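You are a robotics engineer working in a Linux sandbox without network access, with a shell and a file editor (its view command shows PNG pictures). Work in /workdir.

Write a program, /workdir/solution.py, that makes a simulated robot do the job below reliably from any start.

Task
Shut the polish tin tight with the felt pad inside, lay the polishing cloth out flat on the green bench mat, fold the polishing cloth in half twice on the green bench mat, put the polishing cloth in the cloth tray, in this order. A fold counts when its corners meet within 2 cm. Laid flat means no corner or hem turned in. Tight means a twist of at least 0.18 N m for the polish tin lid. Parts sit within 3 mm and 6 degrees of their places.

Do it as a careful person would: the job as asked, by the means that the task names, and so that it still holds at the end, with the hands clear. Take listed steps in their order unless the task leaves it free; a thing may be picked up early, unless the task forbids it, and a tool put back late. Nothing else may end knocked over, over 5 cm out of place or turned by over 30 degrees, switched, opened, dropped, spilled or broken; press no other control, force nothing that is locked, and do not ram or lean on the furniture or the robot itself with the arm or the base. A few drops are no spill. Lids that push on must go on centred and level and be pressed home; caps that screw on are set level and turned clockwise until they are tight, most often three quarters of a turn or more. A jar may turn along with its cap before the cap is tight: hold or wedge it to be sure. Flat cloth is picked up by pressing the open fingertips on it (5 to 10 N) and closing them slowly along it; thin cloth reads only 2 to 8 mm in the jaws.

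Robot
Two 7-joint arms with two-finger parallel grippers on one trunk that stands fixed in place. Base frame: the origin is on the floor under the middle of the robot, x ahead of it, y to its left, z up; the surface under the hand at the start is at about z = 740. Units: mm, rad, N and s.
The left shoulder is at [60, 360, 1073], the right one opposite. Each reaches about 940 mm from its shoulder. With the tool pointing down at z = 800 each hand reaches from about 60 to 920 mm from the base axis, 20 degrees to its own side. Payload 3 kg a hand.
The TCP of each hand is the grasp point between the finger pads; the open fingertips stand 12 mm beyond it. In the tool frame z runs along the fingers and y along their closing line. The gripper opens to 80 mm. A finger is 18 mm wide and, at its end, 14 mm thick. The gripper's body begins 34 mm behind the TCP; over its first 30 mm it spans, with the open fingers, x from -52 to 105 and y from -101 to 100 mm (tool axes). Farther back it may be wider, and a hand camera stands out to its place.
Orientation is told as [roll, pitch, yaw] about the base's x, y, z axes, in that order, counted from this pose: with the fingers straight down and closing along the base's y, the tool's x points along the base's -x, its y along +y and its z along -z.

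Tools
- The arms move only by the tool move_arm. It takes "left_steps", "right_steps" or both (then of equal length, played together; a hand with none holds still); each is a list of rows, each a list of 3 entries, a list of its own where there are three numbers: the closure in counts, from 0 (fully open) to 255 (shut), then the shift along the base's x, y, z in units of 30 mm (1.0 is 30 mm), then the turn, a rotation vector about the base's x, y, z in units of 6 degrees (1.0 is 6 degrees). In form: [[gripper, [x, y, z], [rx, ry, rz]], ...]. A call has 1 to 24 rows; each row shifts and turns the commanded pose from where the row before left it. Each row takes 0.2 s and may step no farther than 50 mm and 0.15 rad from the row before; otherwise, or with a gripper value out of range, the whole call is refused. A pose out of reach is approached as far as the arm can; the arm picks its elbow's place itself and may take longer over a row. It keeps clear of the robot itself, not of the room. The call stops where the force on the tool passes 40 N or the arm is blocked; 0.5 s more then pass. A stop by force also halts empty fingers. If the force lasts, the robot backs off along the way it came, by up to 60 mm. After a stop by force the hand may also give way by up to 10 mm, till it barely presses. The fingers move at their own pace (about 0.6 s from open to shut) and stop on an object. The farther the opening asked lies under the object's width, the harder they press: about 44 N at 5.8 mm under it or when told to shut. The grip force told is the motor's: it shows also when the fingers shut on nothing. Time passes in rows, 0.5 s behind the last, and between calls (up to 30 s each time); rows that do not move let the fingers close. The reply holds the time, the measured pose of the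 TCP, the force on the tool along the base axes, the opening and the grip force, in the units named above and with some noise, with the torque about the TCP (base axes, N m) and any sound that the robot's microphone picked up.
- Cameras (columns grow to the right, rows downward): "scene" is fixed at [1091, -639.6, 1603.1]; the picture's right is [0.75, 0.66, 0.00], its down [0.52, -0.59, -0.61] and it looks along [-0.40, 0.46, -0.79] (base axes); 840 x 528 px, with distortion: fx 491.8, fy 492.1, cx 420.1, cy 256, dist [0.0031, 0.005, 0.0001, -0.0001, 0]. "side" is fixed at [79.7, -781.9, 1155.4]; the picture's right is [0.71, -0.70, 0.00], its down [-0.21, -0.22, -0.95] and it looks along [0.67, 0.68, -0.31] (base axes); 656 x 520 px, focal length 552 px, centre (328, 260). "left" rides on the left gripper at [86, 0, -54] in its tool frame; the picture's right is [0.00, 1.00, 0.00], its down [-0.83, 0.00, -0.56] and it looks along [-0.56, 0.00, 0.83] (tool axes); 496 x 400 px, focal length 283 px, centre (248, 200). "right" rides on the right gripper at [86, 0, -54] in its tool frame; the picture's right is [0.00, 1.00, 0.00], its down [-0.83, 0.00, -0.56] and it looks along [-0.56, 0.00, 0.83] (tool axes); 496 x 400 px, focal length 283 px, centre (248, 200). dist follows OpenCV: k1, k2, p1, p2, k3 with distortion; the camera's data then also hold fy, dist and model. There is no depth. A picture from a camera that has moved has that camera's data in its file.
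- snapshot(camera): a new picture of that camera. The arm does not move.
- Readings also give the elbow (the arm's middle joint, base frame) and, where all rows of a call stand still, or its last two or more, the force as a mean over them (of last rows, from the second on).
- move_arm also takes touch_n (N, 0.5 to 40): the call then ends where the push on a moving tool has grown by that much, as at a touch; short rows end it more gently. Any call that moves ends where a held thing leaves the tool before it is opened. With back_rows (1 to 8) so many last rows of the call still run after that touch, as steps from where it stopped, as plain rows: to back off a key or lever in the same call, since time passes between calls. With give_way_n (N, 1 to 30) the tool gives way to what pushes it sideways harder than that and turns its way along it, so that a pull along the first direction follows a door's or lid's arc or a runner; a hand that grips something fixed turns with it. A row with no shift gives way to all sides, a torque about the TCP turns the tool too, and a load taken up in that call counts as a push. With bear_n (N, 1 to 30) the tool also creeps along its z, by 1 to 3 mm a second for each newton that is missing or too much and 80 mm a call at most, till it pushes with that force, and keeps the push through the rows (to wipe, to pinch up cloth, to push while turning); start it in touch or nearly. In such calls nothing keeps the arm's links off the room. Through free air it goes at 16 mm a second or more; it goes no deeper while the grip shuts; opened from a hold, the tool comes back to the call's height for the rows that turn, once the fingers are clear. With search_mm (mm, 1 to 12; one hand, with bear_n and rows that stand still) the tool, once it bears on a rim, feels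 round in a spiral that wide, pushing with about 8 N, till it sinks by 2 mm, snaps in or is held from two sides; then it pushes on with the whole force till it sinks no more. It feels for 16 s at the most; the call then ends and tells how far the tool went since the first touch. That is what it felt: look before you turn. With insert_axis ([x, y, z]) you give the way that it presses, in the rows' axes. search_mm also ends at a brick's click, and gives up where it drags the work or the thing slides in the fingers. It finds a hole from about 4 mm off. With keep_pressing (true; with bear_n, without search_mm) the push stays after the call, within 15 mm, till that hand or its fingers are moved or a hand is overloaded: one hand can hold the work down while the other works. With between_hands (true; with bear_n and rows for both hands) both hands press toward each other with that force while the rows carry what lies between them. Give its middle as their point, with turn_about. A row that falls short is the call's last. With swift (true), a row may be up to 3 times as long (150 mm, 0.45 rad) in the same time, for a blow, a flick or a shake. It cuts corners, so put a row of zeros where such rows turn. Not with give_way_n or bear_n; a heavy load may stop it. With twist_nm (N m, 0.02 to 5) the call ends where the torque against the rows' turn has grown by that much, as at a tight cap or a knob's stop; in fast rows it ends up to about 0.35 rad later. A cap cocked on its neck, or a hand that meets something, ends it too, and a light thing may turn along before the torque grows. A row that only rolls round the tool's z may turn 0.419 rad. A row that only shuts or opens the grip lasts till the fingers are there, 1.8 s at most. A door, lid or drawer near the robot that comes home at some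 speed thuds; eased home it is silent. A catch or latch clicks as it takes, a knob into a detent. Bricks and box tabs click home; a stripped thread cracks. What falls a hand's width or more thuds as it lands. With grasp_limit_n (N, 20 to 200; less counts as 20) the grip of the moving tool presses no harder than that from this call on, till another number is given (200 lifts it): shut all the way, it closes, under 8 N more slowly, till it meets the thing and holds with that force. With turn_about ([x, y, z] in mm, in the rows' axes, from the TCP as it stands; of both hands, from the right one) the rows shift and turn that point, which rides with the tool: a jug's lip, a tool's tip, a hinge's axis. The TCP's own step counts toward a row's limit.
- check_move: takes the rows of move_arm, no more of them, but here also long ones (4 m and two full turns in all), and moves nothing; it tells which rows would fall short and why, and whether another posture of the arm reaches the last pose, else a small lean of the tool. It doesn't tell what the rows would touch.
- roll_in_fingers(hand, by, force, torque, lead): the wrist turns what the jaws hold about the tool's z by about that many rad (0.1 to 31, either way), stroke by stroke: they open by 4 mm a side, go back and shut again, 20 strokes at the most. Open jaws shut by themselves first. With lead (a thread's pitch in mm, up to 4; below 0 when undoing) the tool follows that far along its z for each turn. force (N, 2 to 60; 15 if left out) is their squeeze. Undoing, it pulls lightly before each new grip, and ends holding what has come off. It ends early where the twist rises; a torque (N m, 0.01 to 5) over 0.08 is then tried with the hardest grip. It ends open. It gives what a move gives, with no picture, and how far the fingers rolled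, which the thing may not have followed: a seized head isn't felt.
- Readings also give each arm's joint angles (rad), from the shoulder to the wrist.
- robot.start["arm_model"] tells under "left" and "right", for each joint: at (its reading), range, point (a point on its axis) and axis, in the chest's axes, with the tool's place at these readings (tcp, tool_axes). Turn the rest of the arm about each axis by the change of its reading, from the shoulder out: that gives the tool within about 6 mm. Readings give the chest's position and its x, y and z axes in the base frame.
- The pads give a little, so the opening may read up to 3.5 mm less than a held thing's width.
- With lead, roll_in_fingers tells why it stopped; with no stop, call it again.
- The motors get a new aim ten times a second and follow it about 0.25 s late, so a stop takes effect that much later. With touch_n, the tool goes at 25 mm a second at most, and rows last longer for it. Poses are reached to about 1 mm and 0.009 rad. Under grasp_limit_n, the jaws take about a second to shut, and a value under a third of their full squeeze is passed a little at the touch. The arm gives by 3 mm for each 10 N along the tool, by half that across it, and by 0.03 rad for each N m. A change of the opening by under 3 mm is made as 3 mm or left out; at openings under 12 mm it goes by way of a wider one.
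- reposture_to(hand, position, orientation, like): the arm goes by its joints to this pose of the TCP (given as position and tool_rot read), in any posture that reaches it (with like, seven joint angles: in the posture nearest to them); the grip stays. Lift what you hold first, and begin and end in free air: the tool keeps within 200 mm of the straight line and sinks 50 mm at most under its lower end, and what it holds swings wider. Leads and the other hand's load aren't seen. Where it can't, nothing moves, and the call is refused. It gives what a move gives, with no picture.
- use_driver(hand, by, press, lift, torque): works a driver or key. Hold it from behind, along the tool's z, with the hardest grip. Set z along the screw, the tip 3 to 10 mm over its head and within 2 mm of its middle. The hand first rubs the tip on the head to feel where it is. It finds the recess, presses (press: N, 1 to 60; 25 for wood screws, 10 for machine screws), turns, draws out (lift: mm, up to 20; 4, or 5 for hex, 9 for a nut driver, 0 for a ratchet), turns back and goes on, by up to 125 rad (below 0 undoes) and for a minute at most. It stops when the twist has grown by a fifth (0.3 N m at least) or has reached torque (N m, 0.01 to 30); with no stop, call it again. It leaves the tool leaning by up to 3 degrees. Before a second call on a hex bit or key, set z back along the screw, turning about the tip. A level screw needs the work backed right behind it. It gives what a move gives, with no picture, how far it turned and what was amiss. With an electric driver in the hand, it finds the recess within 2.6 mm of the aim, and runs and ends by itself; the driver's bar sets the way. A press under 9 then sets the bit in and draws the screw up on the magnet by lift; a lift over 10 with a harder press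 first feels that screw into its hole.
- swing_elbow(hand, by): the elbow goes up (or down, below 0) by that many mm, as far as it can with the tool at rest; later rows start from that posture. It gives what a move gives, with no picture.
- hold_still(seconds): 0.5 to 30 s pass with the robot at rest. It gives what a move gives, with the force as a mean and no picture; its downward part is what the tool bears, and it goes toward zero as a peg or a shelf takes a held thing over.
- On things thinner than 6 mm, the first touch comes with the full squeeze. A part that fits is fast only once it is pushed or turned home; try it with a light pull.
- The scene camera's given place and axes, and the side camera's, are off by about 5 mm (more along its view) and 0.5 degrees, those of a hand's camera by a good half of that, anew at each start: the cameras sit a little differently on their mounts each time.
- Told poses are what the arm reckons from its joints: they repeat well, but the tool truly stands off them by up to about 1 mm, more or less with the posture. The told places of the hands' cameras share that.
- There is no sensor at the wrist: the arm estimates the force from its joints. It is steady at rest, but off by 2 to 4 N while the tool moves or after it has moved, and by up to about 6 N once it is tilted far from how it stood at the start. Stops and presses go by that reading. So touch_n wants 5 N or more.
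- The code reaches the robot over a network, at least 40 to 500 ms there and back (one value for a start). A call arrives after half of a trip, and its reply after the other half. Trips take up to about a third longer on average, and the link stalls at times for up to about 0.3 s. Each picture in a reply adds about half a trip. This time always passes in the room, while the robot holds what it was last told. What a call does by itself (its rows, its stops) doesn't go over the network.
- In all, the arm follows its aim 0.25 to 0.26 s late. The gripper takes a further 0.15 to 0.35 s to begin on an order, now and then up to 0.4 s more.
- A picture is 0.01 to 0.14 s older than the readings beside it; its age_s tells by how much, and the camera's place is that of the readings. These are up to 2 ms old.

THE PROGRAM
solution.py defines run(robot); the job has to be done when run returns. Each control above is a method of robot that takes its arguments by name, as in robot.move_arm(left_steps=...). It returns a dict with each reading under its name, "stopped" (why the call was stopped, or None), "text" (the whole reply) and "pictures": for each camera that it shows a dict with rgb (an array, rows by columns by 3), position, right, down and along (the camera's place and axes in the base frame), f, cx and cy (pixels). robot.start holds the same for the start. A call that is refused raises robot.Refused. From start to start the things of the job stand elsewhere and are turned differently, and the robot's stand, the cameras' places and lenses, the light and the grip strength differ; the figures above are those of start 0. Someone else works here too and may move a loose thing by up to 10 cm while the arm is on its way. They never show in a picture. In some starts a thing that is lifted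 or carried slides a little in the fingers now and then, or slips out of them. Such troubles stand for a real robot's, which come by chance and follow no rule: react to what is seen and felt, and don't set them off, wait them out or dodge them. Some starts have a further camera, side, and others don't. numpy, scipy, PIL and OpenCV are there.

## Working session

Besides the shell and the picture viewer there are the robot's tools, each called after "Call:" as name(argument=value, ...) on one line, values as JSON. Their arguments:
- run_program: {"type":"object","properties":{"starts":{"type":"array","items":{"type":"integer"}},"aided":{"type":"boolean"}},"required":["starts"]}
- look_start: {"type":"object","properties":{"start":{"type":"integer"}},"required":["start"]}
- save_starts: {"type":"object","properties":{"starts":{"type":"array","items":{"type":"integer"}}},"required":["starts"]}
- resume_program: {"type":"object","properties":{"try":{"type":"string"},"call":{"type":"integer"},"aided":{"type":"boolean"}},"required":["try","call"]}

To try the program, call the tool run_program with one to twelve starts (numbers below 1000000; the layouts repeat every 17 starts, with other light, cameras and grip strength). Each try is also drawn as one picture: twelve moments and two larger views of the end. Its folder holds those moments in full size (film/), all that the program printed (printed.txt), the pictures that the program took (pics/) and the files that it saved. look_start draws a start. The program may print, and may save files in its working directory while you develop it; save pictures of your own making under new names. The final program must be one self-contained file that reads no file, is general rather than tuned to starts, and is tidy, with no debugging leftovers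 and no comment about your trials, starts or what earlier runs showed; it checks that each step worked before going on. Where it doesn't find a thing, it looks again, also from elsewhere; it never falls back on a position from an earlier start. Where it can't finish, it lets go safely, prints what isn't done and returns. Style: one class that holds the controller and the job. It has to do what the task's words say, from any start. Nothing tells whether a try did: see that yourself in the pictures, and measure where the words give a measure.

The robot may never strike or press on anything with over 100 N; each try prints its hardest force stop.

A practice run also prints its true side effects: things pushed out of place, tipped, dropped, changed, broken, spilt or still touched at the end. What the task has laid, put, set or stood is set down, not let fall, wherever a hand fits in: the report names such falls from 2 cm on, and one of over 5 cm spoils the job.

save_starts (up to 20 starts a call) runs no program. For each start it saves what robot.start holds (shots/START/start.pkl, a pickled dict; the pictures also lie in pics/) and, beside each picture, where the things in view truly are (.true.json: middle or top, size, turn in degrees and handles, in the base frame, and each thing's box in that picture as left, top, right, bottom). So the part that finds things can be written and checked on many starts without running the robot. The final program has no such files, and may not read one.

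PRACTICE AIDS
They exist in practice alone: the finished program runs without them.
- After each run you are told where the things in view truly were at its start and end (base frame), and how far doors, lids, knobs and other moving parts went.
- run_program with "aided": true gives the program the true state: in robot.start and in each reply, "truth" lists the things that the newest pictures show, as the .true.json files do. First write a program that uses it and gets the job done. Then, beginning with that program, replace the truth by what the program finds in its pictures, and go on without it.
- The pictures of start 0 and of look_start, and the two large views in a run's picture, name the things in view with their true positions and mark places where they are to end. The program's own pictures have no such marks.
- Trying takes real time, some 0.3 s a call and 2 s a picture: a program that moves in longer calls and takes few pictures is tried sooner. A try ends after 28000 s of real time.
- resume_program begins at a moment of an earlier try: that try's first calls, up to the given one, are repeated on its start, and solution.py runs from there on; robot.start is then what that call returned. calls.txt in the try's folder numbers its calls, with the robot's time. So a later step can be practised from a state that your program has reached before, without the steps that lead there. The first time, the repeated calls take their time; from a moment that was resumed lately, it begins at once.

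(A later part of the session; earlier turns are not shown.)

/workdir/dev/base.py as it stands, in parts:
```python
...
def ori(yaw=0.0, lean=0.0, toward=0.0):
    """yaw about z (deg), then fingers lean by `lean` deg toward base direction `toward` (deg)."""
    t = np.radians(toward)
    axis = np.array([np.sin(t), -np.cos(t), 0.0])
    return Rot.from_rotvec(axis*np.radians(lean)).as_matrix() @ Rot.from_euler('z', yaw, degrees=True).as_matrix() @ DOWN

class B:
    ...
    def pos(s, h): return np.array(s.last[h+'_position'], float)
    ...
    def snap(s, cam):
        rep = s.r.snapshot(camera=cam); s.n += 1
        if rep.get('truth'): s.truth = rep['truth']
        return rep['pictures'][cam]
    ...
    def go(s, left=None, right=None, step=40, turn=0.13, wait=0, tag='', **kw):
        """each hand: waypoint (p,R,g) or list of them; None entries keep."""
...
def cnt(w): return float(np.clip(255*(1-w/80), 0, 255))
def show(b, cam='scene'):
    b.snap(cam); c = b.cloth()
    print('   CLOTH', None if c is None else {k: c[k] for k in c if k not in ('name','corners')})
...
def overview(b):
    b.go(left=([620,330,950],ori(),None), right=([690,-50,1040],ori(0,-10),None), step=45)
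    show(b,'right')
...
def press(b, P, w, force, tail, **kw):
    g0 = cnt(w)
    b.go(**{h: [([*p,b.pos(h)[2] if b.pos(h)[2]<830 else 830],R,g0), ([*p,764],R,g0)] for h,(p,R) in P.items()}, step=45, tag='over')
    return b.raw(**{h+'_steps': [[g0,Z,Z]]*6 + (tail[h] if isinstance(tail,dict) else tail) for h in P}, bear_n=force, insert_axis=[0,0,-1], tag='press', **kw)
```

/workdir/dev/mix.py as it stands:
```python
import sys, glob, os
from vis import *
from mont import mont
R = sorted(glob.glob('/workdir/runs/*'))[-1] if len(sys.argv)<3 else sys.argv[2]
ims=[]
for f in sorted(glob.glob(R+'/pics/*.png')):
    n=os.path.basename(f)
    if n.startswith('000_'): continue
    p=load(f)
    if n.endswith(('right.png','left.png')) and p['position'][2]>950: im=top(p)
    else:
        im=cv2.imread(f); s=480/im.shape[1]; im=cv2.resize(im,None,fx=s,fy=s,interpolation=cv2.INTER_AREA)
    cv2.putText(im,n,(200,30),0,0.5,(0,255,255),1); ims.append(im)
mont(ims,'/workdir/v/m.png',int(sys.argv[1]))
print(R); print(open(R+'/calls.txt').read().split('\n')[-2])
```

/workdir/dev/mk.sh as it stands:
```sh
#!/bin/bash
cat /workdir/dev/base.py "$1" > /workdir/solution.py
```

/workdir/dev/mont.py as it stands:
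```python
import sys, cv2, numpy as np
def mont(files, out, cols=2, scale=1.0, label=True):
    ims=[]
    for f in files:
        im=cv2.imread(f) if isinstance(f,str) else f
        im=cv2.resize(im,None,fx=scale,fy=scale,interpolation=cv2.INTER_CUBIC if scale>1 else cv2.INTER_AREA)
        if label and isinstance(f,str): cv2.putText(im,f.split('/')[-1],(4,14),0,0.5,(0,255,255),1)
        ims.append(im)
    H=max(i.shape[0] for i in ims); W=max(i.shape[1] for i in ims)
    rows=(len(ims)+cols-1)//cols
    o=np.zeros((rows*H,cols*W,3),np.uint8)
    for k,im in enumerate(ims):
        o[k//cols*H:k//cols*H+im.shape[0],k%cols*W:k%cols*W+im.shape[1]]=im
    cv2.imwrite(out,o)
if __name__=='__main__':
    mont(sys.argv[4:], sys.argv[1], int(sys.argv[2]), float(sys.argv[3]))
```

View /workdir/v/m.png

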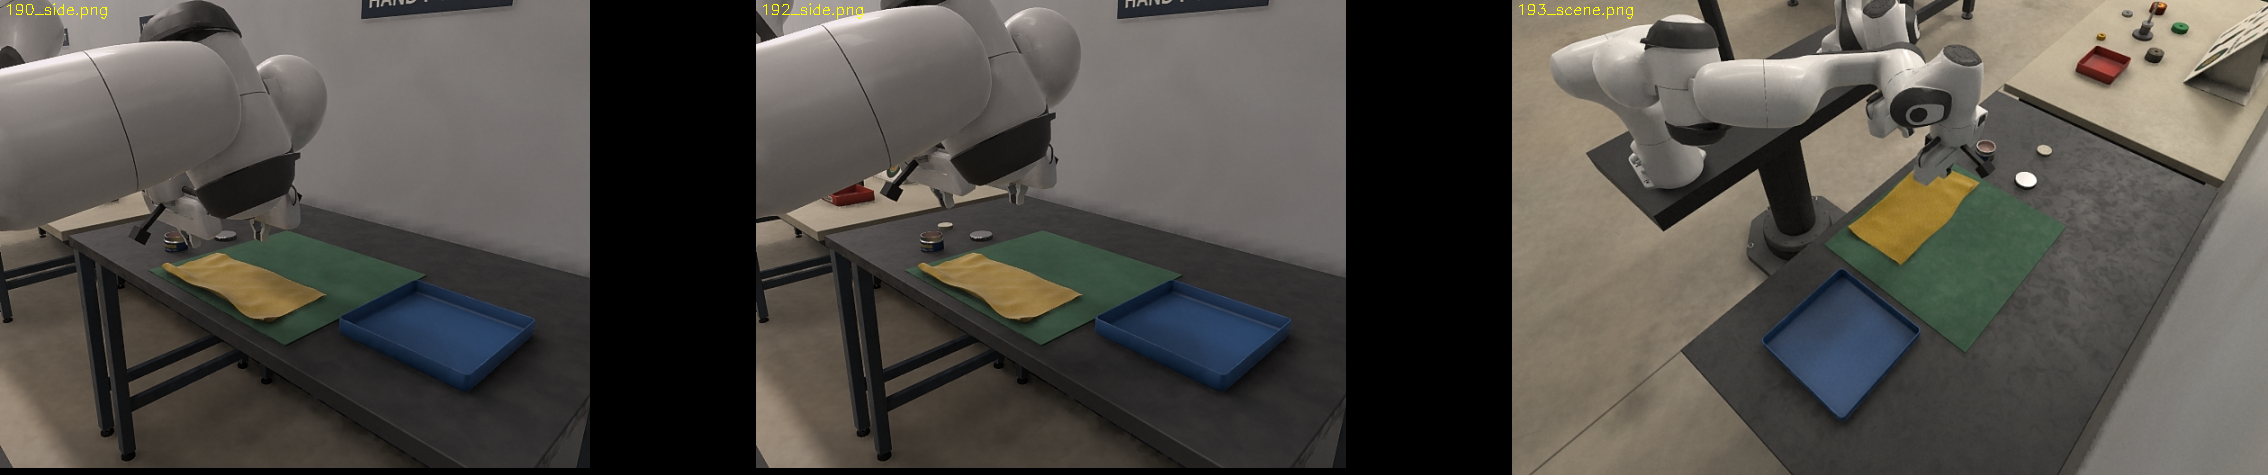

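```bash
cd /workdir/dev && cat > e16.py <<'EOF'
def run(robot):
    b = B(robot)
    x, y = 658, -25
    P = {'right': ([x,y],ori(0))}
    press(b, P, 70, 8, [[255,Z,Z]])
    b.go(right=([x,y,830],None,255), step=20)
    show(b,'side')
    b.go(right=([x,y,960],None,255), step=25, wait=4)
    show(b,'side'); b.snap('scene')
    b.go(right=[([x,y+40,960],None,255),([x,y+40,940],None,255),([x,y+20,920],None,255),([x,y-45,855],None,255),([x,y-110,790],None,255),([x,y-145,772],None,255)], step=20)
    show(b,'side')
    b.go(right=(None,None,cnt(24)), wait=1)
    b.go(right=(b.pos('right')+[0,0,70],None,None))
    overview(b)
EOF
./mk.sh e16.py
```

```text
(no output)
```

Call:
resume_program(try="runs/016_start0", call=141, aided=true)

```text
start 0: the program ran to its end; ended at 281 s after 13 calls; force stops 0; side effects: none; picture: runs/018_start0/film.png
truly, at the start (base frame, mm): polish tin middle [675.0, 250.0, 760.0], turned -78.0 degrees; felt pad middle [795.0, 379.0, 746.0], turned -65.0 degrees; polish tin lid middle [816.0, 239.0, 746.0], turned -101.0 degrees; polishing cloth middle [765.0, -29.0, 759.0], its own corners [[660.0, 30.0, 745.0], [696.0, -147.0, 745.0], [853.0, -97.0, 745.0], [822.0, 87.0, 745.0]], 33% lying open; green bench mat top [765.0, -50.0, 744.0], turned -90.0 degrees; cloth tray top [765.0, -415.0, 744.0], turned -90.0 degrees; cloth tray middle [765.0, -415.0, 755.0], turned -90.0 degrees
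truly, at the end (base frame, mm): polish tin middle [675.0, 250.0, 760.0], turned -78.0 degrees; felt pad middle [795.0, 379.0, 746.0], turned -65.0 degrees; polish tin lid middle [816.0, 239.0, 746.0], turned -101.0 degrees; polishing cloth middle [639.0, -80.0, 761.0], its own corners [[570.0, 87.0, 746.0], [712.0, -148.0, 745.0], [712.0, -30.0, 753.0], [664.0, -22.0, 776.0]], 28% lying open; green bench mat top [765.0, -50.0, 744.0], turned -90.0 degrees; cloth tray top [765.0, -415.0, 744.0], turned -90.0 degrees
[1] over t=260.7 real=3 stop=None
     r p=[657.8, -25.0, 765.2] r=[0.0, 0.002, -0.002] F=[0.4, 0.7, 1.3] M=[-0.04, 0.17, 0.11] w=70.5 ff=0.1
[2] press t=267.5 real=25 stop=None
     r p=[658.6, -25.6, 759.1] r=[0.0, -0.008, -0.005] F=[-0.2, 0.8, 7.3] M=[0.11, 0.24, 0.03] w=3.4 ff=7.5
[3]  t=268.9 real=28 stop=None
     r p=[657.9, -25.7, 826.1] r=[0.002, 0.002, -0.004] F=[0.0, 1.7, 0.1] M=[-0.19, 0.13, 0.02] w=2.9 ff=5.5
   CLOTH {'centre': [660.0, -27.0, 765.0], 'top_z': 839.0, 'own_corners': [[726.0, 152.0, 745.0], [735.0, -189.0, 745.0], [768.0, -111.0, 745.0], [701.0, 82.0, 747.0]], 'lies_open': 0.42}
[5]  t=271.7 real=35 stop=None
     r p=[657.5, -24.5, 960.5] r=[0.002, 0.002, -0.004] F=[0.9, 1.1, 0.0] M=[-0.07, 0.24, 0.0] w=2.9 ff=5.1
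   CLOTH {'centre': [652.0, -26.0, 846.0], 'top_z': 972.0, 'own_corners': [[575.0, 104.0, 745.0], [719.0, -174.0, 746.0], [742.0, -9.0, 813.0], [677.0, -3.0, 805.0]], 'lies_open': 0.18}
[8]  t=275.9 real=51 stop=None
     r p=[657.6, -169.7, 772.4] r=[0.004, 0.0, -0.004] F=[0.3, 2.2, 1.3] M=[-0.21, 0.25, 0.01] w=2.9 ff=5.6
   CLOTH {'centre': [642.0, -82.0, 762.0], 'top_z': 795.0, 'own_corners': [[571.0, 86.0, 748.0], [712.0, -148.0, 745.0], [711.0, -32.0, 758.0], [663.0, -27.0, 783.0]], 'lies_open': 0.25}
[10]  t=277.5 real=57 stop=None
     r p=[657.8, -169.6, 772.3] r=[0.002, 0.0, -0.004] F=[0.9, 1.8, 0.4] M=[-0.2, 0.28, 0.04] w=23.8 ff=0.0
[11]  t=278.5 real=60 stop=None
     r p=[657.8, -170.3, 841.5] r=[0.002, 0.0, -0.004] F=[-0.3, 2.7, 0.8] M=[-0.23, 0.13, 0.02] w=23.8 ff=0.0
[12]  t=280.4 real=63 stop=None
     l p=[619.4, 330.0, 949.7] r=[-0.001, -0.003, 0.002] F=[-0.2, -1.1, 0.8] M=[0.09, -0.08, 0.11] w=19.9 ff=0.0
     r p=[689.7, -49.4, 1040.2] r=[-0.002, 0.171, 0.0] F=[-0.3, 2.6, 0.5] M=[-0.22, 0.07, 0.22] w=23.8 ff=0.0
   CLOTH {'centre': [639.0, -80.0, 761.0], 'top_z': 787.0, 'own_corners': [[570.0, 87.0, 746.0], [712.0, -148.0, 745.0], [712.0, -30.0, 753.0], [664.0, -22.0, 776.0]], 'lies_open': 0.28}
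```

```bash
cd /workdir/dev; python3 mix.py 3
```

```text
/workdir/runs/018_start0
154 280.5 s snapshot
```

View /workdir/v/m.png

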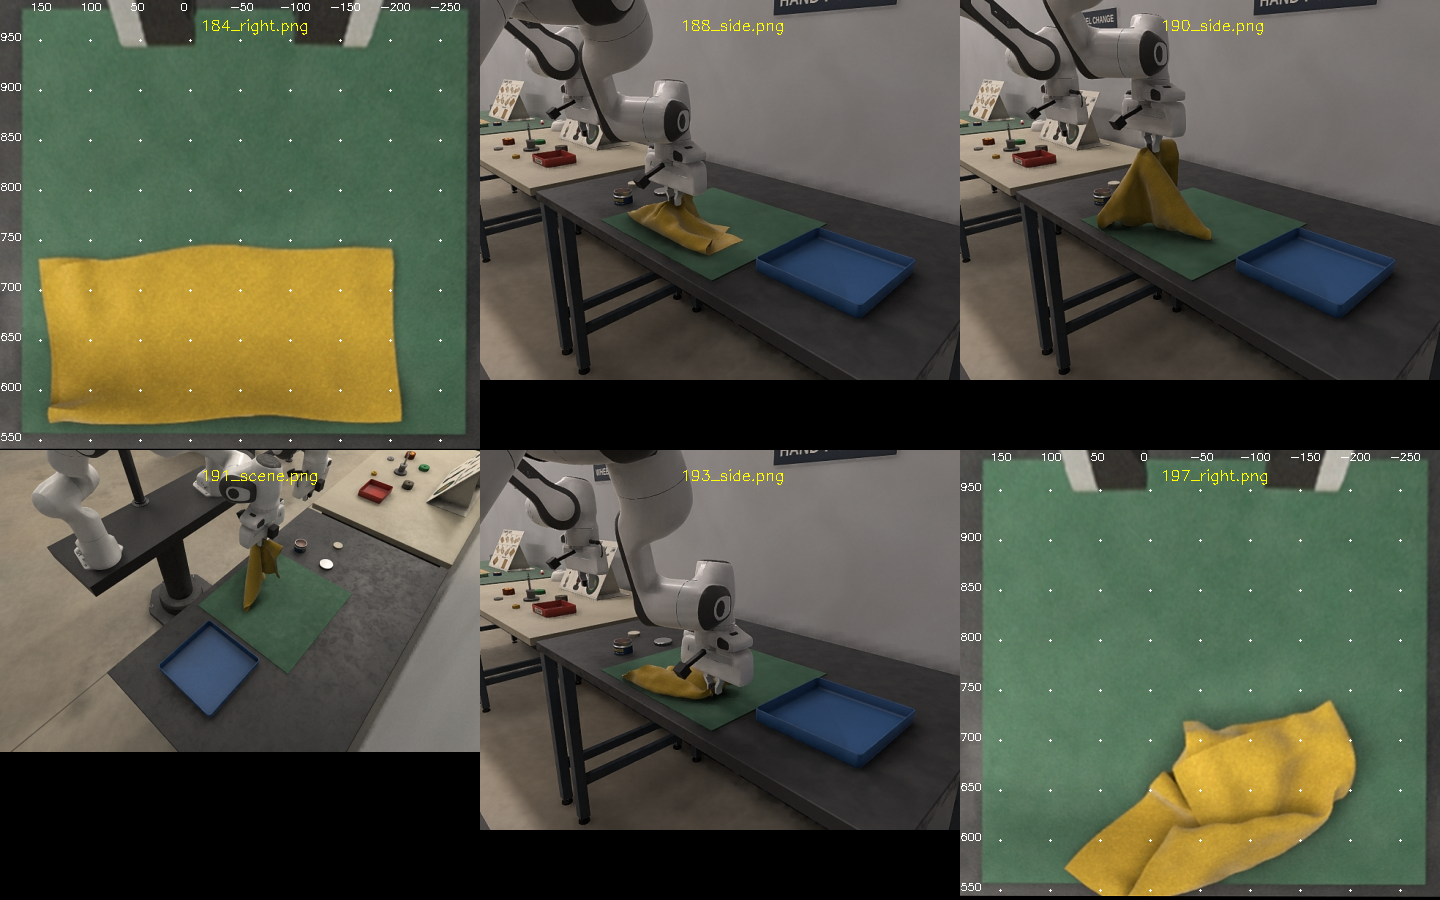

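```bash
cd /workdir; ls; ls dev runs; cat dev/base.py; cat dev/mk.sh; cat dev/mix.py; cat dev/vis.py
```

```text
dev
pics
runs
shots
solution.py
start0
v
dev:
base.py
e1.py
e10.py
e11.py
e12.py
e13.py
e14.py
e15.py
e16.py
e2.py
e3.py
e4.py
e5.py
e6.py
e7.py
e8.py
e9.py
last.sh
mix.py
mk.sh
mont.py
tops.sh
vis.py

runs:
002_start0
003_start0
004_start0
005_start0
006_start0
007_start0
008_start0
009_start0
010_start0
011_start0
012_start0
013_start0
014_start0
015_start0
016_start0
017_start0
018_start0
import time, json, pickle
import numpy as np, cv2
from scipy.spatial.transform import Rotation as Rot

DOWN = np.diag([-1.0, 1.0, -1.0])
def ori(yaw=0.0, lean=0.0, toward=0.0):
    """yaw about z (deg), then fingers lean by `lean` deg toward base direction `toward` (deg)."""
    t = np.radians(toward)
    axis = np.array([np.sin(t), -np.cos(t), 0.0])
    return Rot.from_rotvec(axis*np.radians(lean)).as_matrix() @ Rot.from_euler('z', yaw, degrees=True).as_matrix() @ DOWN

class B:
    def __init__(s, robot):
        s.r = robot; s.last = robot.start; s.n = 0; s.t0 = time.time()
        s.grip = {h: float(np.clip(255*(1-s.last[h+'_grip_width']/80), 0, 255)) for h in ('left','right')}
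        for h in s.grip:
            if s.last[h+'_finger_force'] > 5: s.grip[h] = 255
        s.truth = robot.start.get('truth')
    def pos(s, h): return np.array(s.last[h+'_position'], float)
    def rot(s, h): return Rot.from_euler('xyz', s.last[h+'_tool_rot']).as_matrix() @ DOWN
    def note(s, rep, tag=''):
        s.n += 1
        if 'left_position' in rep: s.last = rep
        if rep.get('truth'): s.truth = rep['truth']
        o = f"[{s.n}] {tag} t={rep.get('time')} real={time.time()-s.t0:.0f} stop={str(rep.get('stopped'))[:70]}"
        for h in getattr(s,'hands',('left','right')):
            if h+'_position' in rep:
                o += f"\n     {h[0]} p={rep[h+'_position']} r={rep[h+'_tool_rot']} F={rep[h+'_force']} M={rep[h+'_moment']} w={rep[h+'_grip_width']} ff={rep[h+'_finger_force']}"
        extra = [l for l in rep['text'].split('\n') if not l.startswith(('left_','right_','time','chest','left joints','right joints','stopped in'))]
        if extra: o += '\n     ' + ' | '.join(extra)[:500]
        if not getattr(s,"quiet",False): print(o)
        return rep
    def cloth(s):
        t = s.truth
        if isinstance(t, dict): t = t.get('things', t)
        for x in t or []:
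            if x['name']=='polishing cloth': return x
    def thing(s, name):
        t = s.truth
        if isinstance(t, dict): t = t.get('things', t)
        for x in t or []:
            if x['name']==name: return x
    def snap(s, cam):
        rep = s.r.snapshot(camera=cam); s.n += 1
        if rep.get('truth'): s.truth = rep['truth']
        return rep['pictures'][cam]
    def play(s, paths, tag='', **kw):
        """paths: hand -> list of (p, R, grip) absolute poses."""
        rows = {}
        for h, path in paths.items():
            p, R = s.pos(h), s.rot(h); rr = []
            for q, Q, g in path:
                rr.append([float(g), ((np.array(q)-p)/30).tolist(), (Rot.from_matrix(Q@R.T).as_rotvec()/np.radians(6)).tolist()])
                p, R = np.array(q,float), Q
            rows[h] = rr; s.grip[h] = path[-1][2]
        n = len(next(iter(rows.values()))); s.hands = tuple(rows)
        for i in range(0, n, 24):
            rep = s.note(s.r.move_arm(**{h+'_steps': rr[i:i+24] for h, rr in rows.items()}, **kw), tag)
            if rep['stopped']: break
        return rep
    def go(s, left=None, right=None, step=40, turn=0.13, wait=0, tag='', **kw):
        """each hand: waypoint (p,R,g) or list of them; None entries keep."""
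        T = {h: (t if isinstance(t, list) else [t]) for h, t in (('left',left),('right',right)) if t is not None}
        cur = {h: (s.pos(h), s.rot(h), s.grip[h]) for h in T}
        paths = {h: [] for h in T}
        for k in range(len(next(iter(T.values())))):
            nxt = {h: tuple(c if v is None else v for c, v in zip(cur[h], T[h][k])) for h in T}
            rv = {h: Rot.from_matrix(nxt[h][1]@cur[h][1].T).as_rotvec() for h in T}
            n = max(1, *[int(np.ceil(max(np.linalg.norm(np.array(nxt[h][0])-cur[h][0])/step, np.linalg.norm(rv[h])/turn))) for h in T])
            for h in T:
                for i in range(1, n+1):
                    a = i/n
                    paths[h].append((cur[h][0]+(np.array(nxt[h][0])-cur[h][0])*a, Rot.from_rotvec(rv[h]*a).as_matrix()@cur[h][1], nxt[h][2]))
                cur[h] = (np.array(nxt[h][0],float), nxt[h][1], nxt[h][2])
        for h in T: paths[h] += [paths[h][-1]]*wait
        return s.play(paths, tag, **kw)
    def raw(s, tag='', **kw):
        s.hands = tuple(h for h in ('left','right') if h+'_steps' in kw)
        for h in s.hands: s.grip[h] = kw[h+'_steps'][-1][0]
        return s.note(s.r.move_arm(**kw), tag)
def cnt(w): return float(np.clip(255*(1-w/80), 0, 255))
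def show(b, cam='scene'):
    b.snap(cam); c = b.cloth()
    print('   CLOTH', None if c is None else {k: c[k] for k in c if k not in ('name','corners')})
def pinch(b, targets, w=40, force=7, z0=765, rows=10):
    """targets: hand -> (xy, R)"""
    b.go(**{h: [([*xy, max(z0+40, 0)], R, cnt(w)), ([*xy, z0], R, cnt(w))] for h, (xy, R) in targets.items()}, tag='over')
    for h, (xy, R) in targets.items():
        b.go(**{h: ([*xy, 748], R, cnt(w))}, step=3, touch_n=5, tag='touch')
        g0 = cnt(w)
        b.raw(**{h+'_steps': [[g0,[0,0,0],[0,0,0]]]*3 + [[g0+(255-g0)*(i+1)/rows,[0,0,0],[0,0,0]] for i in range(rows)]+[[255,[0,0,0],[0,0,0]]]*2}, bear_n=force, tag='pinch')
def reach(h, p, R):
    z = R[:,2]; d = np.array(p,float) - 207*z - np.array([60, 360 if h=='left' else -360, 1073])
    a = d@z; r = np.linalg.norm(d-a*z)
    return np.hypot(a, r-88)
def lean_for(h, p, yaw=0, lim=708):
    for a in range(0, 31):
        if reach(h, p, ori(yaw, a)) <= lim: return a
    return 30
def overview(b):
    b.go(left=([620,330,950],ori(),None), right=([690,-50,1040],ori(0,-10),None), step=45)
    show(b,'right')
def drag(b, moves, depth=1.5):
    """moves: hand -> (xy0, xy1)"""
    R = {h: ori(0, max(lean_for(h,[*m[0],758]), lean_for(h,[*m[1],758]))) for h, m in moves.items()}
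    off = {h: -R[h][:2,2]*14 for h in moves}
    b.go(**{h: [([*(m[0]+off[h]),830],R[h],255), ([*(m[0]+off[h]),768],R[h],255)] for h,m in moves.items()}, step=45)
    for h, m in moves.items():
        b.go(**{h: ([*(m[0]+off[h]),748],R[h],255)}, step=3, touch_n=5, tag='touch')
    b.go(**{h: ([*(m[1]+off[h]), b.pos(h)[2]-depth],R[h],255) for h,m in moves.items()}, step=6, tag='drag')
    b.go(**{h: (b.pos(h)+[0,0,70],None,None) for h in moves})
Z = [0,0,0]
def pinch2(b, T, w=26, force=6, rows=3):
    """T: hand -> (tip xy, yaw)"""
    P = {}
    for h,(xy,yaw) in T.items():
        R = ori(yaw, lean_for(h,[*xy,758],yaw)); P[h] = (np.array(xy,float)-R[:2,2]*13, R)
    g0 = cnt(w)
    b.go(**{h: [([*p,830],R,g0), ([*p,767],R,g0)] for h,(p,R) in P.items()}, step=45, tag='over')
    for h,(p,R) in P.items():
        b.go(**{h: ([*p,748],R,g0)}, step=3, touch_n=5, tag='touch')
        b.raw(**{h+'_steps': [[g0,Z,Z]]*3 + [[g0+(255-g0)*(i+1)/rows,Z,Z] for i in range(rows)]}, bear_n=force, tag='pinch')
    b.go(**{h: (b.pos(h)+[0,0,20],None,255) for h in P}, step=10, tag='lift')
    return all(b.last[h+'_grip_width']>1 for h in P)
def drag2(b, h, p0, p1, force=4):
    R = ori(0, max(lean_for(h,[*p0,758]), lean_for(h,[*p1,758]))); off = -R[:2,2]*8
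    b.go(**{h: [([*(p0+off),830],R,255), ([*(p0+off),767],R,255)]}, step=45)
    b.go(**{h: ([*(p0+off),748],R,255)}, step=3, touch_n=5, tag='touch')
    d = np.array([*(np.array(p1)-p0),0.]); n = int(np.ceil(np.linalg.norm(d)/6))
    b.raw(**{h+'_steps': [[255,Z,Z]]*2+[[255,(d/n/30).tolist(),Z]]*n}, bear_n=force, insert_axis=[0,0,-1], tag='drag')
    b.go(**{h: (b.pos(h)+[0,0,70],None,None)})
def pinch3(b, T, w=54, force=8, **kw):
    """T: hand -> (tip xy, R)"""
    P = {h: (np.array(xy,float)-R[:2,2]*10, R) for h,(xy,R) in T.items()}
    g0 = cnt(w)
    b.go(**{h: [([*p,830],R,g0), ([*p,768],R,g0)] for h,(p,R) in P.items()}, step=45, tag='over')
    b.go(**{h: ([*p,748],R,g0) for h,(p,R) in P.items()}, step=3, touch_n=5, tag='touch')
    b.raw(**{h+'_steps': [[g0,Z,Z]]*5 + [[255,Z,Z]]*2 for h in P}, bear_n=force, insert_axis=[0,0,-1], tag='pinch', **kw)
    b.go(**{h: (b.pos(h)+[0,0,20],None,255) for h in P}, step=10, tag='lift')
    return all(b.last[h+'_grip_width']>1 for h in P)
def path(b, W, **kw): return b.go(left=[w['left'] for w in W], right=[w['right'] for w in W], **kw)
def corners(b):
    b.snap('right'); return np.array(b.cloth()['own_corners'])
def press(b, P, w, force, tail, **kw):
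    g0 = cnt(w)
    b.go(**{h: [([*p,b.pos(h)[2] if b.pos(h)[2]<830 else 830],R,g0), ([*p,764],R,g0)] for h,(p,R) in P.items()}, step=45, tag='over')
    return b.raw(**{h+'_steps': [[g0,Z,Z]]*6 + (tail[h] if isinstance(tail,dict) else tail) for h in P}, bear_n=force, insert_axis=[0,0,-1], tag='press', **kw)
#!/bin/bash
cat /workdir/dev/base.py "$1" > /workdir/solution.py
import sys, glob, os
from vis import *
from mont import mont
R = sorted(glob.glob('/workdir/runs/*'))[-1] if len(sys.argv)<3 else sys.argv[2]
ims=[]
for f in sorted(glob.glob(R+'/pics/*.png')):
    n=os.path.basename(f)
    if n.startswith('000_'): continue
    p=load(f)
    if n.endswith(('right.png','left.png')) and p['position'][2]>950: im=top(p)
    else:
        im=cv2.imread(f); s=480/im.shape[1]; im=cv2.resize(im,None,fx=s,fy=s,interpolation=cv2.INTER_AREA)
    cv2.putText(im,n,(200,30),0,0.5,(0,255,255),1); ims.append(im)
mont(ims,'/workdir/v/m.png',int(sys.argv[1]))
print(R); print(open(R+'/calls.txt').read().split('\n')[-2])
import cv2, json, numpy as np, sys
def load(png):
    p = json.load(open(png[:-4]+'.json'))
    p = {k:(np.array(v) if isinstance(v,list) else v) for k,v in p.items()}
    p['rgb'] = cv2.imread(png)[...,::-1].copy()
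    return p
def project(p, P):
    d = np.asarray(P,float) - p['position']
    z = d@p['along']; x = d@p['right']/z; y = d@p['down']/z
    if 'dist' in p:
        k1,k2,p1,p2,k3 = p['dist']; r=x*x+y*y; s=1+k1*r+k2*r*r+k3*r**3
        x,y = x*s+2*p1*x*y+p2*(r+2*x*x), y*s+p1*(r+2*y*y)+2*p2*x*y
    u = np.stack([p['cx']+p['f']*x, p['cy']+p.get('fy',p['f'])*y],-1)
    u[z<=0] = -1e4
    return u
def top(p, z=745, x=(540,990), y=(-290,190), res=1.0, grid=True):
    X,Y = np.meshgrid(np.arange(x[1],x[0],-res), np.arange(y[1],y[0],-res), indexing='ij')
    u = project(p, np.stack([X,Y,X*0+z],-1)).astype(np.float32)
    im = cv2.remap(p['rgb'][...,::-1], u[...,0], u[...,1], cv2.INTER_CUBIC).copy()
    if grid:
        for gx in range(0,1200,50):
            for gy in range(-700,700,50):
                c=(int((y[1]-gy)/res), int((x[1]-gx)/res))
                cv2.circle(im,c,1,(255,255,255),-1)
                if gy==int(y[1]//50*50): cv2.putText(im,str(gx),(0,c[1]),0,0.35,(255,255,255),1)
                if gx==int(x[1]//50*50): cv2.putText(im,str(gy),(c[0]-10,10),0,0.35,(255,255,255),1)
    return im
if __name__=='__main__':
    from mont import mont
    mont([top(load(f)) for f in sys.argv[2:]], '/workdir/v/t.png', int(sys.argv[1]))
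```

```bash
cd /workdir; cat dev/e14.py; echo ------; cat dev/e16.py; echo -----; cat dev/e13.py; echo; cat dev/last.sh dev/tops.sh
```

```text
def run(robot):
    b = B(robot)
    c = corners(b); x = c[:,0].mean()
    yl, yr = (c[0,1]+c[3,1])/2-16, (c[1,1]+c[2,1])/2+16
    P = {'left': ([x,yl],ori(-90)), 'right': ([x,yr],ori(90))}
    press(b, P, 54, 8, [[255,Z,Z]])
    def both(x, z, half=(yl-yr)/2, yc=(yl+yr)/2): return dict(left=([x,yc+half,z], ori(-90), None), right=([x,yc-half,z], ori(90), None))
    path(b,[both(x,850)], step=20)
    show(b,'side')
    path(b,[both(x,960)], step=25)
    show(b,'side')
    path(b,[both(775,960), both(775,945), both(755,922)], step=20)
    show(b,'side')
    path(b,[both(690,855), both(625,790), both(592,768), both(585,764)], step=20)
    show(b,'side')
    b.go(left=(None,None,cnt(20)), right=(None,None,cnt(20)), wait=1)
    b.go(left=(b.pos('left')+[0,0,70],None,None), right=(b.pos('right')+[0,0,70],None,None))
    overview(b)
------
def run(robot):
    b = B(robot)
    x, y = 658, -25
    P = {'right': ([x,y],ori(0))}
    press(b, P, 70, 8, [[255,Z,Z]])
    b.go(right=([x,y,830],None,255), step=20)
    show(b,'side')
    b.go(right=([x,y,960],None,255), step=25, wait=4)
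    show(b,'side'); b.snap('scene')
    b.go(right=[([x,y+40,960],None,255),([x,y+40,940],None,255),([x,y+20,920],None,255),([x,y-45,855],None,255),([x,y-110,790],None,255),([x,y-145,772],None,255)], step=20)
    show(b,'side')
    b.go(right=(None,None,cnt(24)), wait=1)
    b.go(right=(b.pos('right')+[0,0,70],None,None))
    overview(b)
-----
def run(robot):
    b = B(robot)
    P = {'left': ([725,140],ori(-90)), 'right': ([726,-120],ori(90))}
    press(b, P, 80, 4, [[0,[0,-0.2,0],Z]]*10)
    b.go(**{h: (b.pos(h)+[0,0,30],None,None) for h in P})
    c = corners(b); print(c.tolist())
    b.quiet = True
    def ramp(w, d): return [[cnt(x),Z,Z] for x in np.arange(w-d, 13, -d)] + [[255,Z,Z]]
    for w, force, mode in [(54,8,'fast'),(54,8,'lim'),(54,8,'r8'),(80,8,'fast'),(54,5,'lim'),(54,12,'lim'),(40,8,'lim'),(40,8,'r8'),(66,8,'lim')]:
        x = c[:,0].mean()
        P = {'left': ([x,(c[0,1]+c[3,1])/2-16],ori(-90)), 'right': ([x,(c[1,1]+c[2,1])/2+16],ori(90))}
        t0 = b.last['time']
        rep = press(b, P, w, force, ramp(w,8) if mode=='r8' else [[255,Z,Z]], grasp_limit_n=40 if mode=='lim' else 200)
        t1 = b.last['time']
        st = [(rep[h+'_position'][2], rep[h+'_force'][2], rep[h+'_grip_width']) for h in P]
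        b.go(**{h: (b.pos(h)+[0,0,10],None,255) for h in P}, step=10)
        c1 = corners(b)
        print(w, force, mode, 'dt %.1f'%(t1-t0), st, [(b.last[h+'_grip_width'], b.last[h+'_finger_force']) for h in P], 'dx', (c1-c)[:,0].tolist())
        b.go(**{h: (b.pos(h)*[1,1,0]+[0,0,762],None,255) for h in P}, step=10)
        b.raw(**{h+'_steps': [[255,Z,Z]]*5 + [[cnt(w),Z,Z]] for h in P}, bear_n=4, insert_axis=[0,0,-1], grasp_limit_n=200)
        b.go(**{h: (b.pos(h)+[0,0,25],None,None) for h in P})
        c2 = corners(b); print('      back', (c2-c)[:,0].tolist(), b.cloth()['lies_open']); c = c2
    overview(b)

#!/bin/bash
# last.sh cols scale
cd /workdir; R=$(ls -d runs/* | tail -1); date; echo $R; python3 dev/mont.py v/m.png ${1:-4} ${2:-0.6} $(ls $R/pics/*.png | grep -v 000_)
#!/bin/bash
cd /workdir/dev; R=$(ls -d ../runs/* | tail -1); date; echo $R; tail -1 $R/calls.txt; python3 vis.py ${1:-3} $(ls $R/pics/*_right.png | grep -v 000_)
```

View /workdir/start0/pics/000_scene.png

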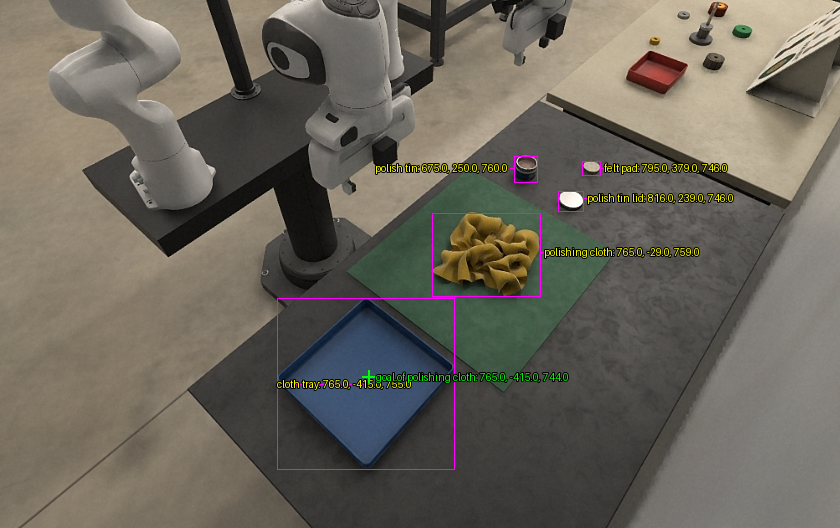

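```bash
cd /workdir; cat shots/0/pics/000_scene.true.json | head -c 5000; echo; cat runs/016_start0/printed.txt | tail -40; ls runs/016_start0/pics runs/018_start0/pics
```

```text
{"time_s": 0.0, "things": [{"name": "polish tin", "centre": [675.0, 250.0, 760.0], "size": [56.0, 56.0, 40.0], "yaw": -78.0, "tilt": 0, "foot_top_z": [740.0, 780.0], "box": [514, 156, 537, 182]}, {"name": "felt pad", "centre": [795.0, 379.0, 746.0], "size": [42.0, 42.0, 12.0], "yaw": -65.0, "tilt": 0, "foot_top_z": [740.0, 752.0], "box": [582, 161, 600, 175]}, {"name": "polish tin lid", "centre": [816.0, 239.0, 746.0], "size": [58.0, 58.0, 12.0], "yaw": -101.0, "tilt": 0, "foot_top_z": [740.0, 752.0], "box": [558, 191, 583, 211]}, {"name": "polishing cloth", "centre": [765.0, -29.0, 759.0], "corners": [[660.0, 30.0, 745.0], [696.0, -147.0, 745.0], [876.0, -73.0, 768.0], [822.0, 87.0, 745.0]], "top_z": 794.0, "own_corners": [[660.0, 30.0, 745.0], [696.0, -147.0, 745.0], [853.0, -97.0, 745.0], [822.0, 87.0, 745.0]], "lies_open": 0.33, "box": [432, 213, 540, 296]}, {"name": "green bench mat", "top": [765.0, -50.0, 744.0], "size": [430.0, 410.0], "yaw": -90.0}, {"name": "cloth tray", "top": [765.0, -415.0, 744.0], "size": [229.0, 229.0], "yaw": -90.0}, {"name": "cloth tray", "centre": [765.0, -415.0, 755.0], "size": [235.0, 235.0, 30.0], "yaw": -90.0, "tilt": 0, "foot_top_z": [740.0, 770.0], "box": [277, 298, 454, 469]}]}
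[2] over t=234.8 real=2 stop=None
     l p=[726.0, 130.2, 763.1] r=[-0.004, 0.0, -1.573] F=[0.4, -0.1, 0.7] M=[-0.06, 0.01, 0.13] w=54.0 ff=0.0
     r p=[725.3, -173.9, 764.0] r=[0.003, 0.003, 1.569] F=[-0.9, 2.0, 1.7] M=[-0.16, 0.09, -0.02] w=53.5 ff=0.0
[3] press t=241.6 real=17 stop=None
     l p=[726.9, 129.6, 758.4] r=[0.002, 0.003, -1.573] F=[-1.3, -0.1, 8.3] M=[0.05, 0.1, 0.08] w=7.0 ff=5.7
     r p=[725.0, -173.5, 758.4] r=[-0.003, 0.005, 1.576] F=[-0.2, 1.9, 8.8] M=[-0.03, 0.17, -0.02] w=2.2 ff=44.1
[4]  t=243.3 real=22 stop=None
     l p=[724.3, 129.7, 847.1] r=[-0.007, -0.002, -1.572] F=[0.1, -1.3, -0.4] M=[0.1, -0.09, 0.12] w=1.9 ff=41.6
     r p=[725.8, -175.1, 845.6] r=[0.005, -0.002, 1.567] F=[0.6, 0.6, 0.2] M=[-0.05, 0.22, 0.06] w=2.2 ff=44.2
   CLOTH {'centre': [726.0, -27.0, 780.0], 'top_z': 849.0, 'own_corners': [[616.0, 148.0, 746.0], [620.0, -191.0, 746.0], [838.0, -194.0, 745.0], [814.0, 144.0, 745.0]], 'lies_open': 0.66}
[6]  t=245.2 real=27 stop=None
     l p=[725.2, 129.7, 960.2] r=[0.003, 0.002, -1.571] F=[0.3, -1.8, 0.3] M=[0.08, -0.02, -0.01] w=1.9 ff=41.6
     r p=[725.2, -174.7, 961.4] r=[-0.002, 0.0, 1.573] F=[2.2, 1.1, -0.2] M=[-0.06, 0.34, -0.02] w=2.2 ff=43.9
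   CLOTH {'centre': [724.0, -28.0, 876.0], 'top_z': 964.0, 'own_corners': [[712.0, 146.0, 797.0], [710.0, -190.0, 799.0], [719.0, -195.0, 796.0], [726.0, 138.0, 813.0]], 'lies_open': 0.11}
[8]  t=247.2 real=33 stop=None
     l p=[755.4, 130.4, 922.3] r=[0.0, -0.002, -1.572] F=[0.8, -1.7, 1.4] M=[0.17, 0.02, 0.09] w=1.9 ff=41.6
     r p=[754.9, -174.1, 921.3] r=[-0.003, 0.0, 1.573] F=[0.4, 1.4, 0.2] M=[-0.07, 0.19, -0.01] w=2.2 ff=44.8
   CLOTH {'centre': [756.0, -27.0, 838.0], 'top_z': 924.0, 'own_corners': [[746.0, 147.0, 759.0], [745.0, -189.0, 758.0], [756.0, -194.0, 756.0], [759.0, 141.0, 776.0]], 'lies_open': 0.11}
[10]  t=250.5 real=43 stop=None
     l p=[586.2, 127.7, 767.4] r=[0.007, -0.005, -1.572] F=[1.3, -1.0, 9.5] M=[0.04, -0.03, 0.11] w=2.2 ff=42.7
     r p=[585.0, -175.1, 763.8] r=[0.0, 0.0, 1.565] F=[2.4, 0.2, 0.9] M=[0.12, 0.33, 0.05] w=2.2 ff=43.6
   CLOTH {'centre': [653.0, -27.0, 747.0], 'top_z': 767.0, 'own_corners': [[728.0, 151.0, 745.0], [735.0, -189.0, 745.0], [737.0, -194.0, 747.0], [714.0, 144.0, 748.0]], 'lies_open': 0.5}
[12]  t=253.4 real=50 stop=None
     l p=[586.8, 127.7, 770.6] r=[0.007, -0.005, -1.572] F=[0.5, -1.7, -0.1] M=[0.15, -0.07, 0.09] w=19.9 ff=0.1
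     r p=[584.8, -174.8, 763.8] r=[0.002, 0.0, 1.565] F=[1.5, 0.5, -0.9] M=[0.02, 0.33, 0.06] w=20.2 ff=0.0
[13]  t=255.2 real=53 stop=None
     l p=[584.6, 128.7, 833.1] r=[0.0, 0.002, -1.573] F=[-0.9, -1.8, 1.7] M=[0.09, -0.17, 0.01] w=19.9 ff=0.1
     r p=[586.0, -175.1, 834.1] r=[0.002, 0.0, 1.565] F=[-0.1, 1.0, 2.2] M=[-0.16, 0.25, 0.06] w=20.2 ff=0.0
[14]  t=258.4 real=55 stop=None
     l p=[619.9, 329.9, 950.7] r=[-0.004, -0.004, 0.005] F=[-0.7, -0.5, 0.1] M=[-0.07, -0.16, 0.05] w=19.9 ff=0.0
     r p=[688.8, -49.7, 1039.0] r=[0.0, 0.178, 0.0] F=[0.6, 2.6, -0.1] M=[-0.26, 0.31, 0.17] w=20.2 ff=0.1
   CLOTH {'centre': [652.0, -27.0, 747.0], 'top_z': 765.0, 'own_corners': [[726.0, 152.0, 745.0], [735.0, -189.0, 745.0], [737.0, -194.0, 747.0], [714.0, 144.0, 748.0]], 'lies_open': 0.53}
runs/016_start0/pics:
166_right.json
166_right.png
171_side.json
171_side.png
173_side.json
173_side.png
175_side.json
175_side.png
177_side.json
177_side.png
182_right.json
182_right.png

runs/018_start0/pics:
184_right.json
184_right.png
188_side.json
188_side.png
190_side.json
190_side.png
191_scene.json
191_scene.png
193_side.json
193_side.png
197_right.json
197_right.png
```

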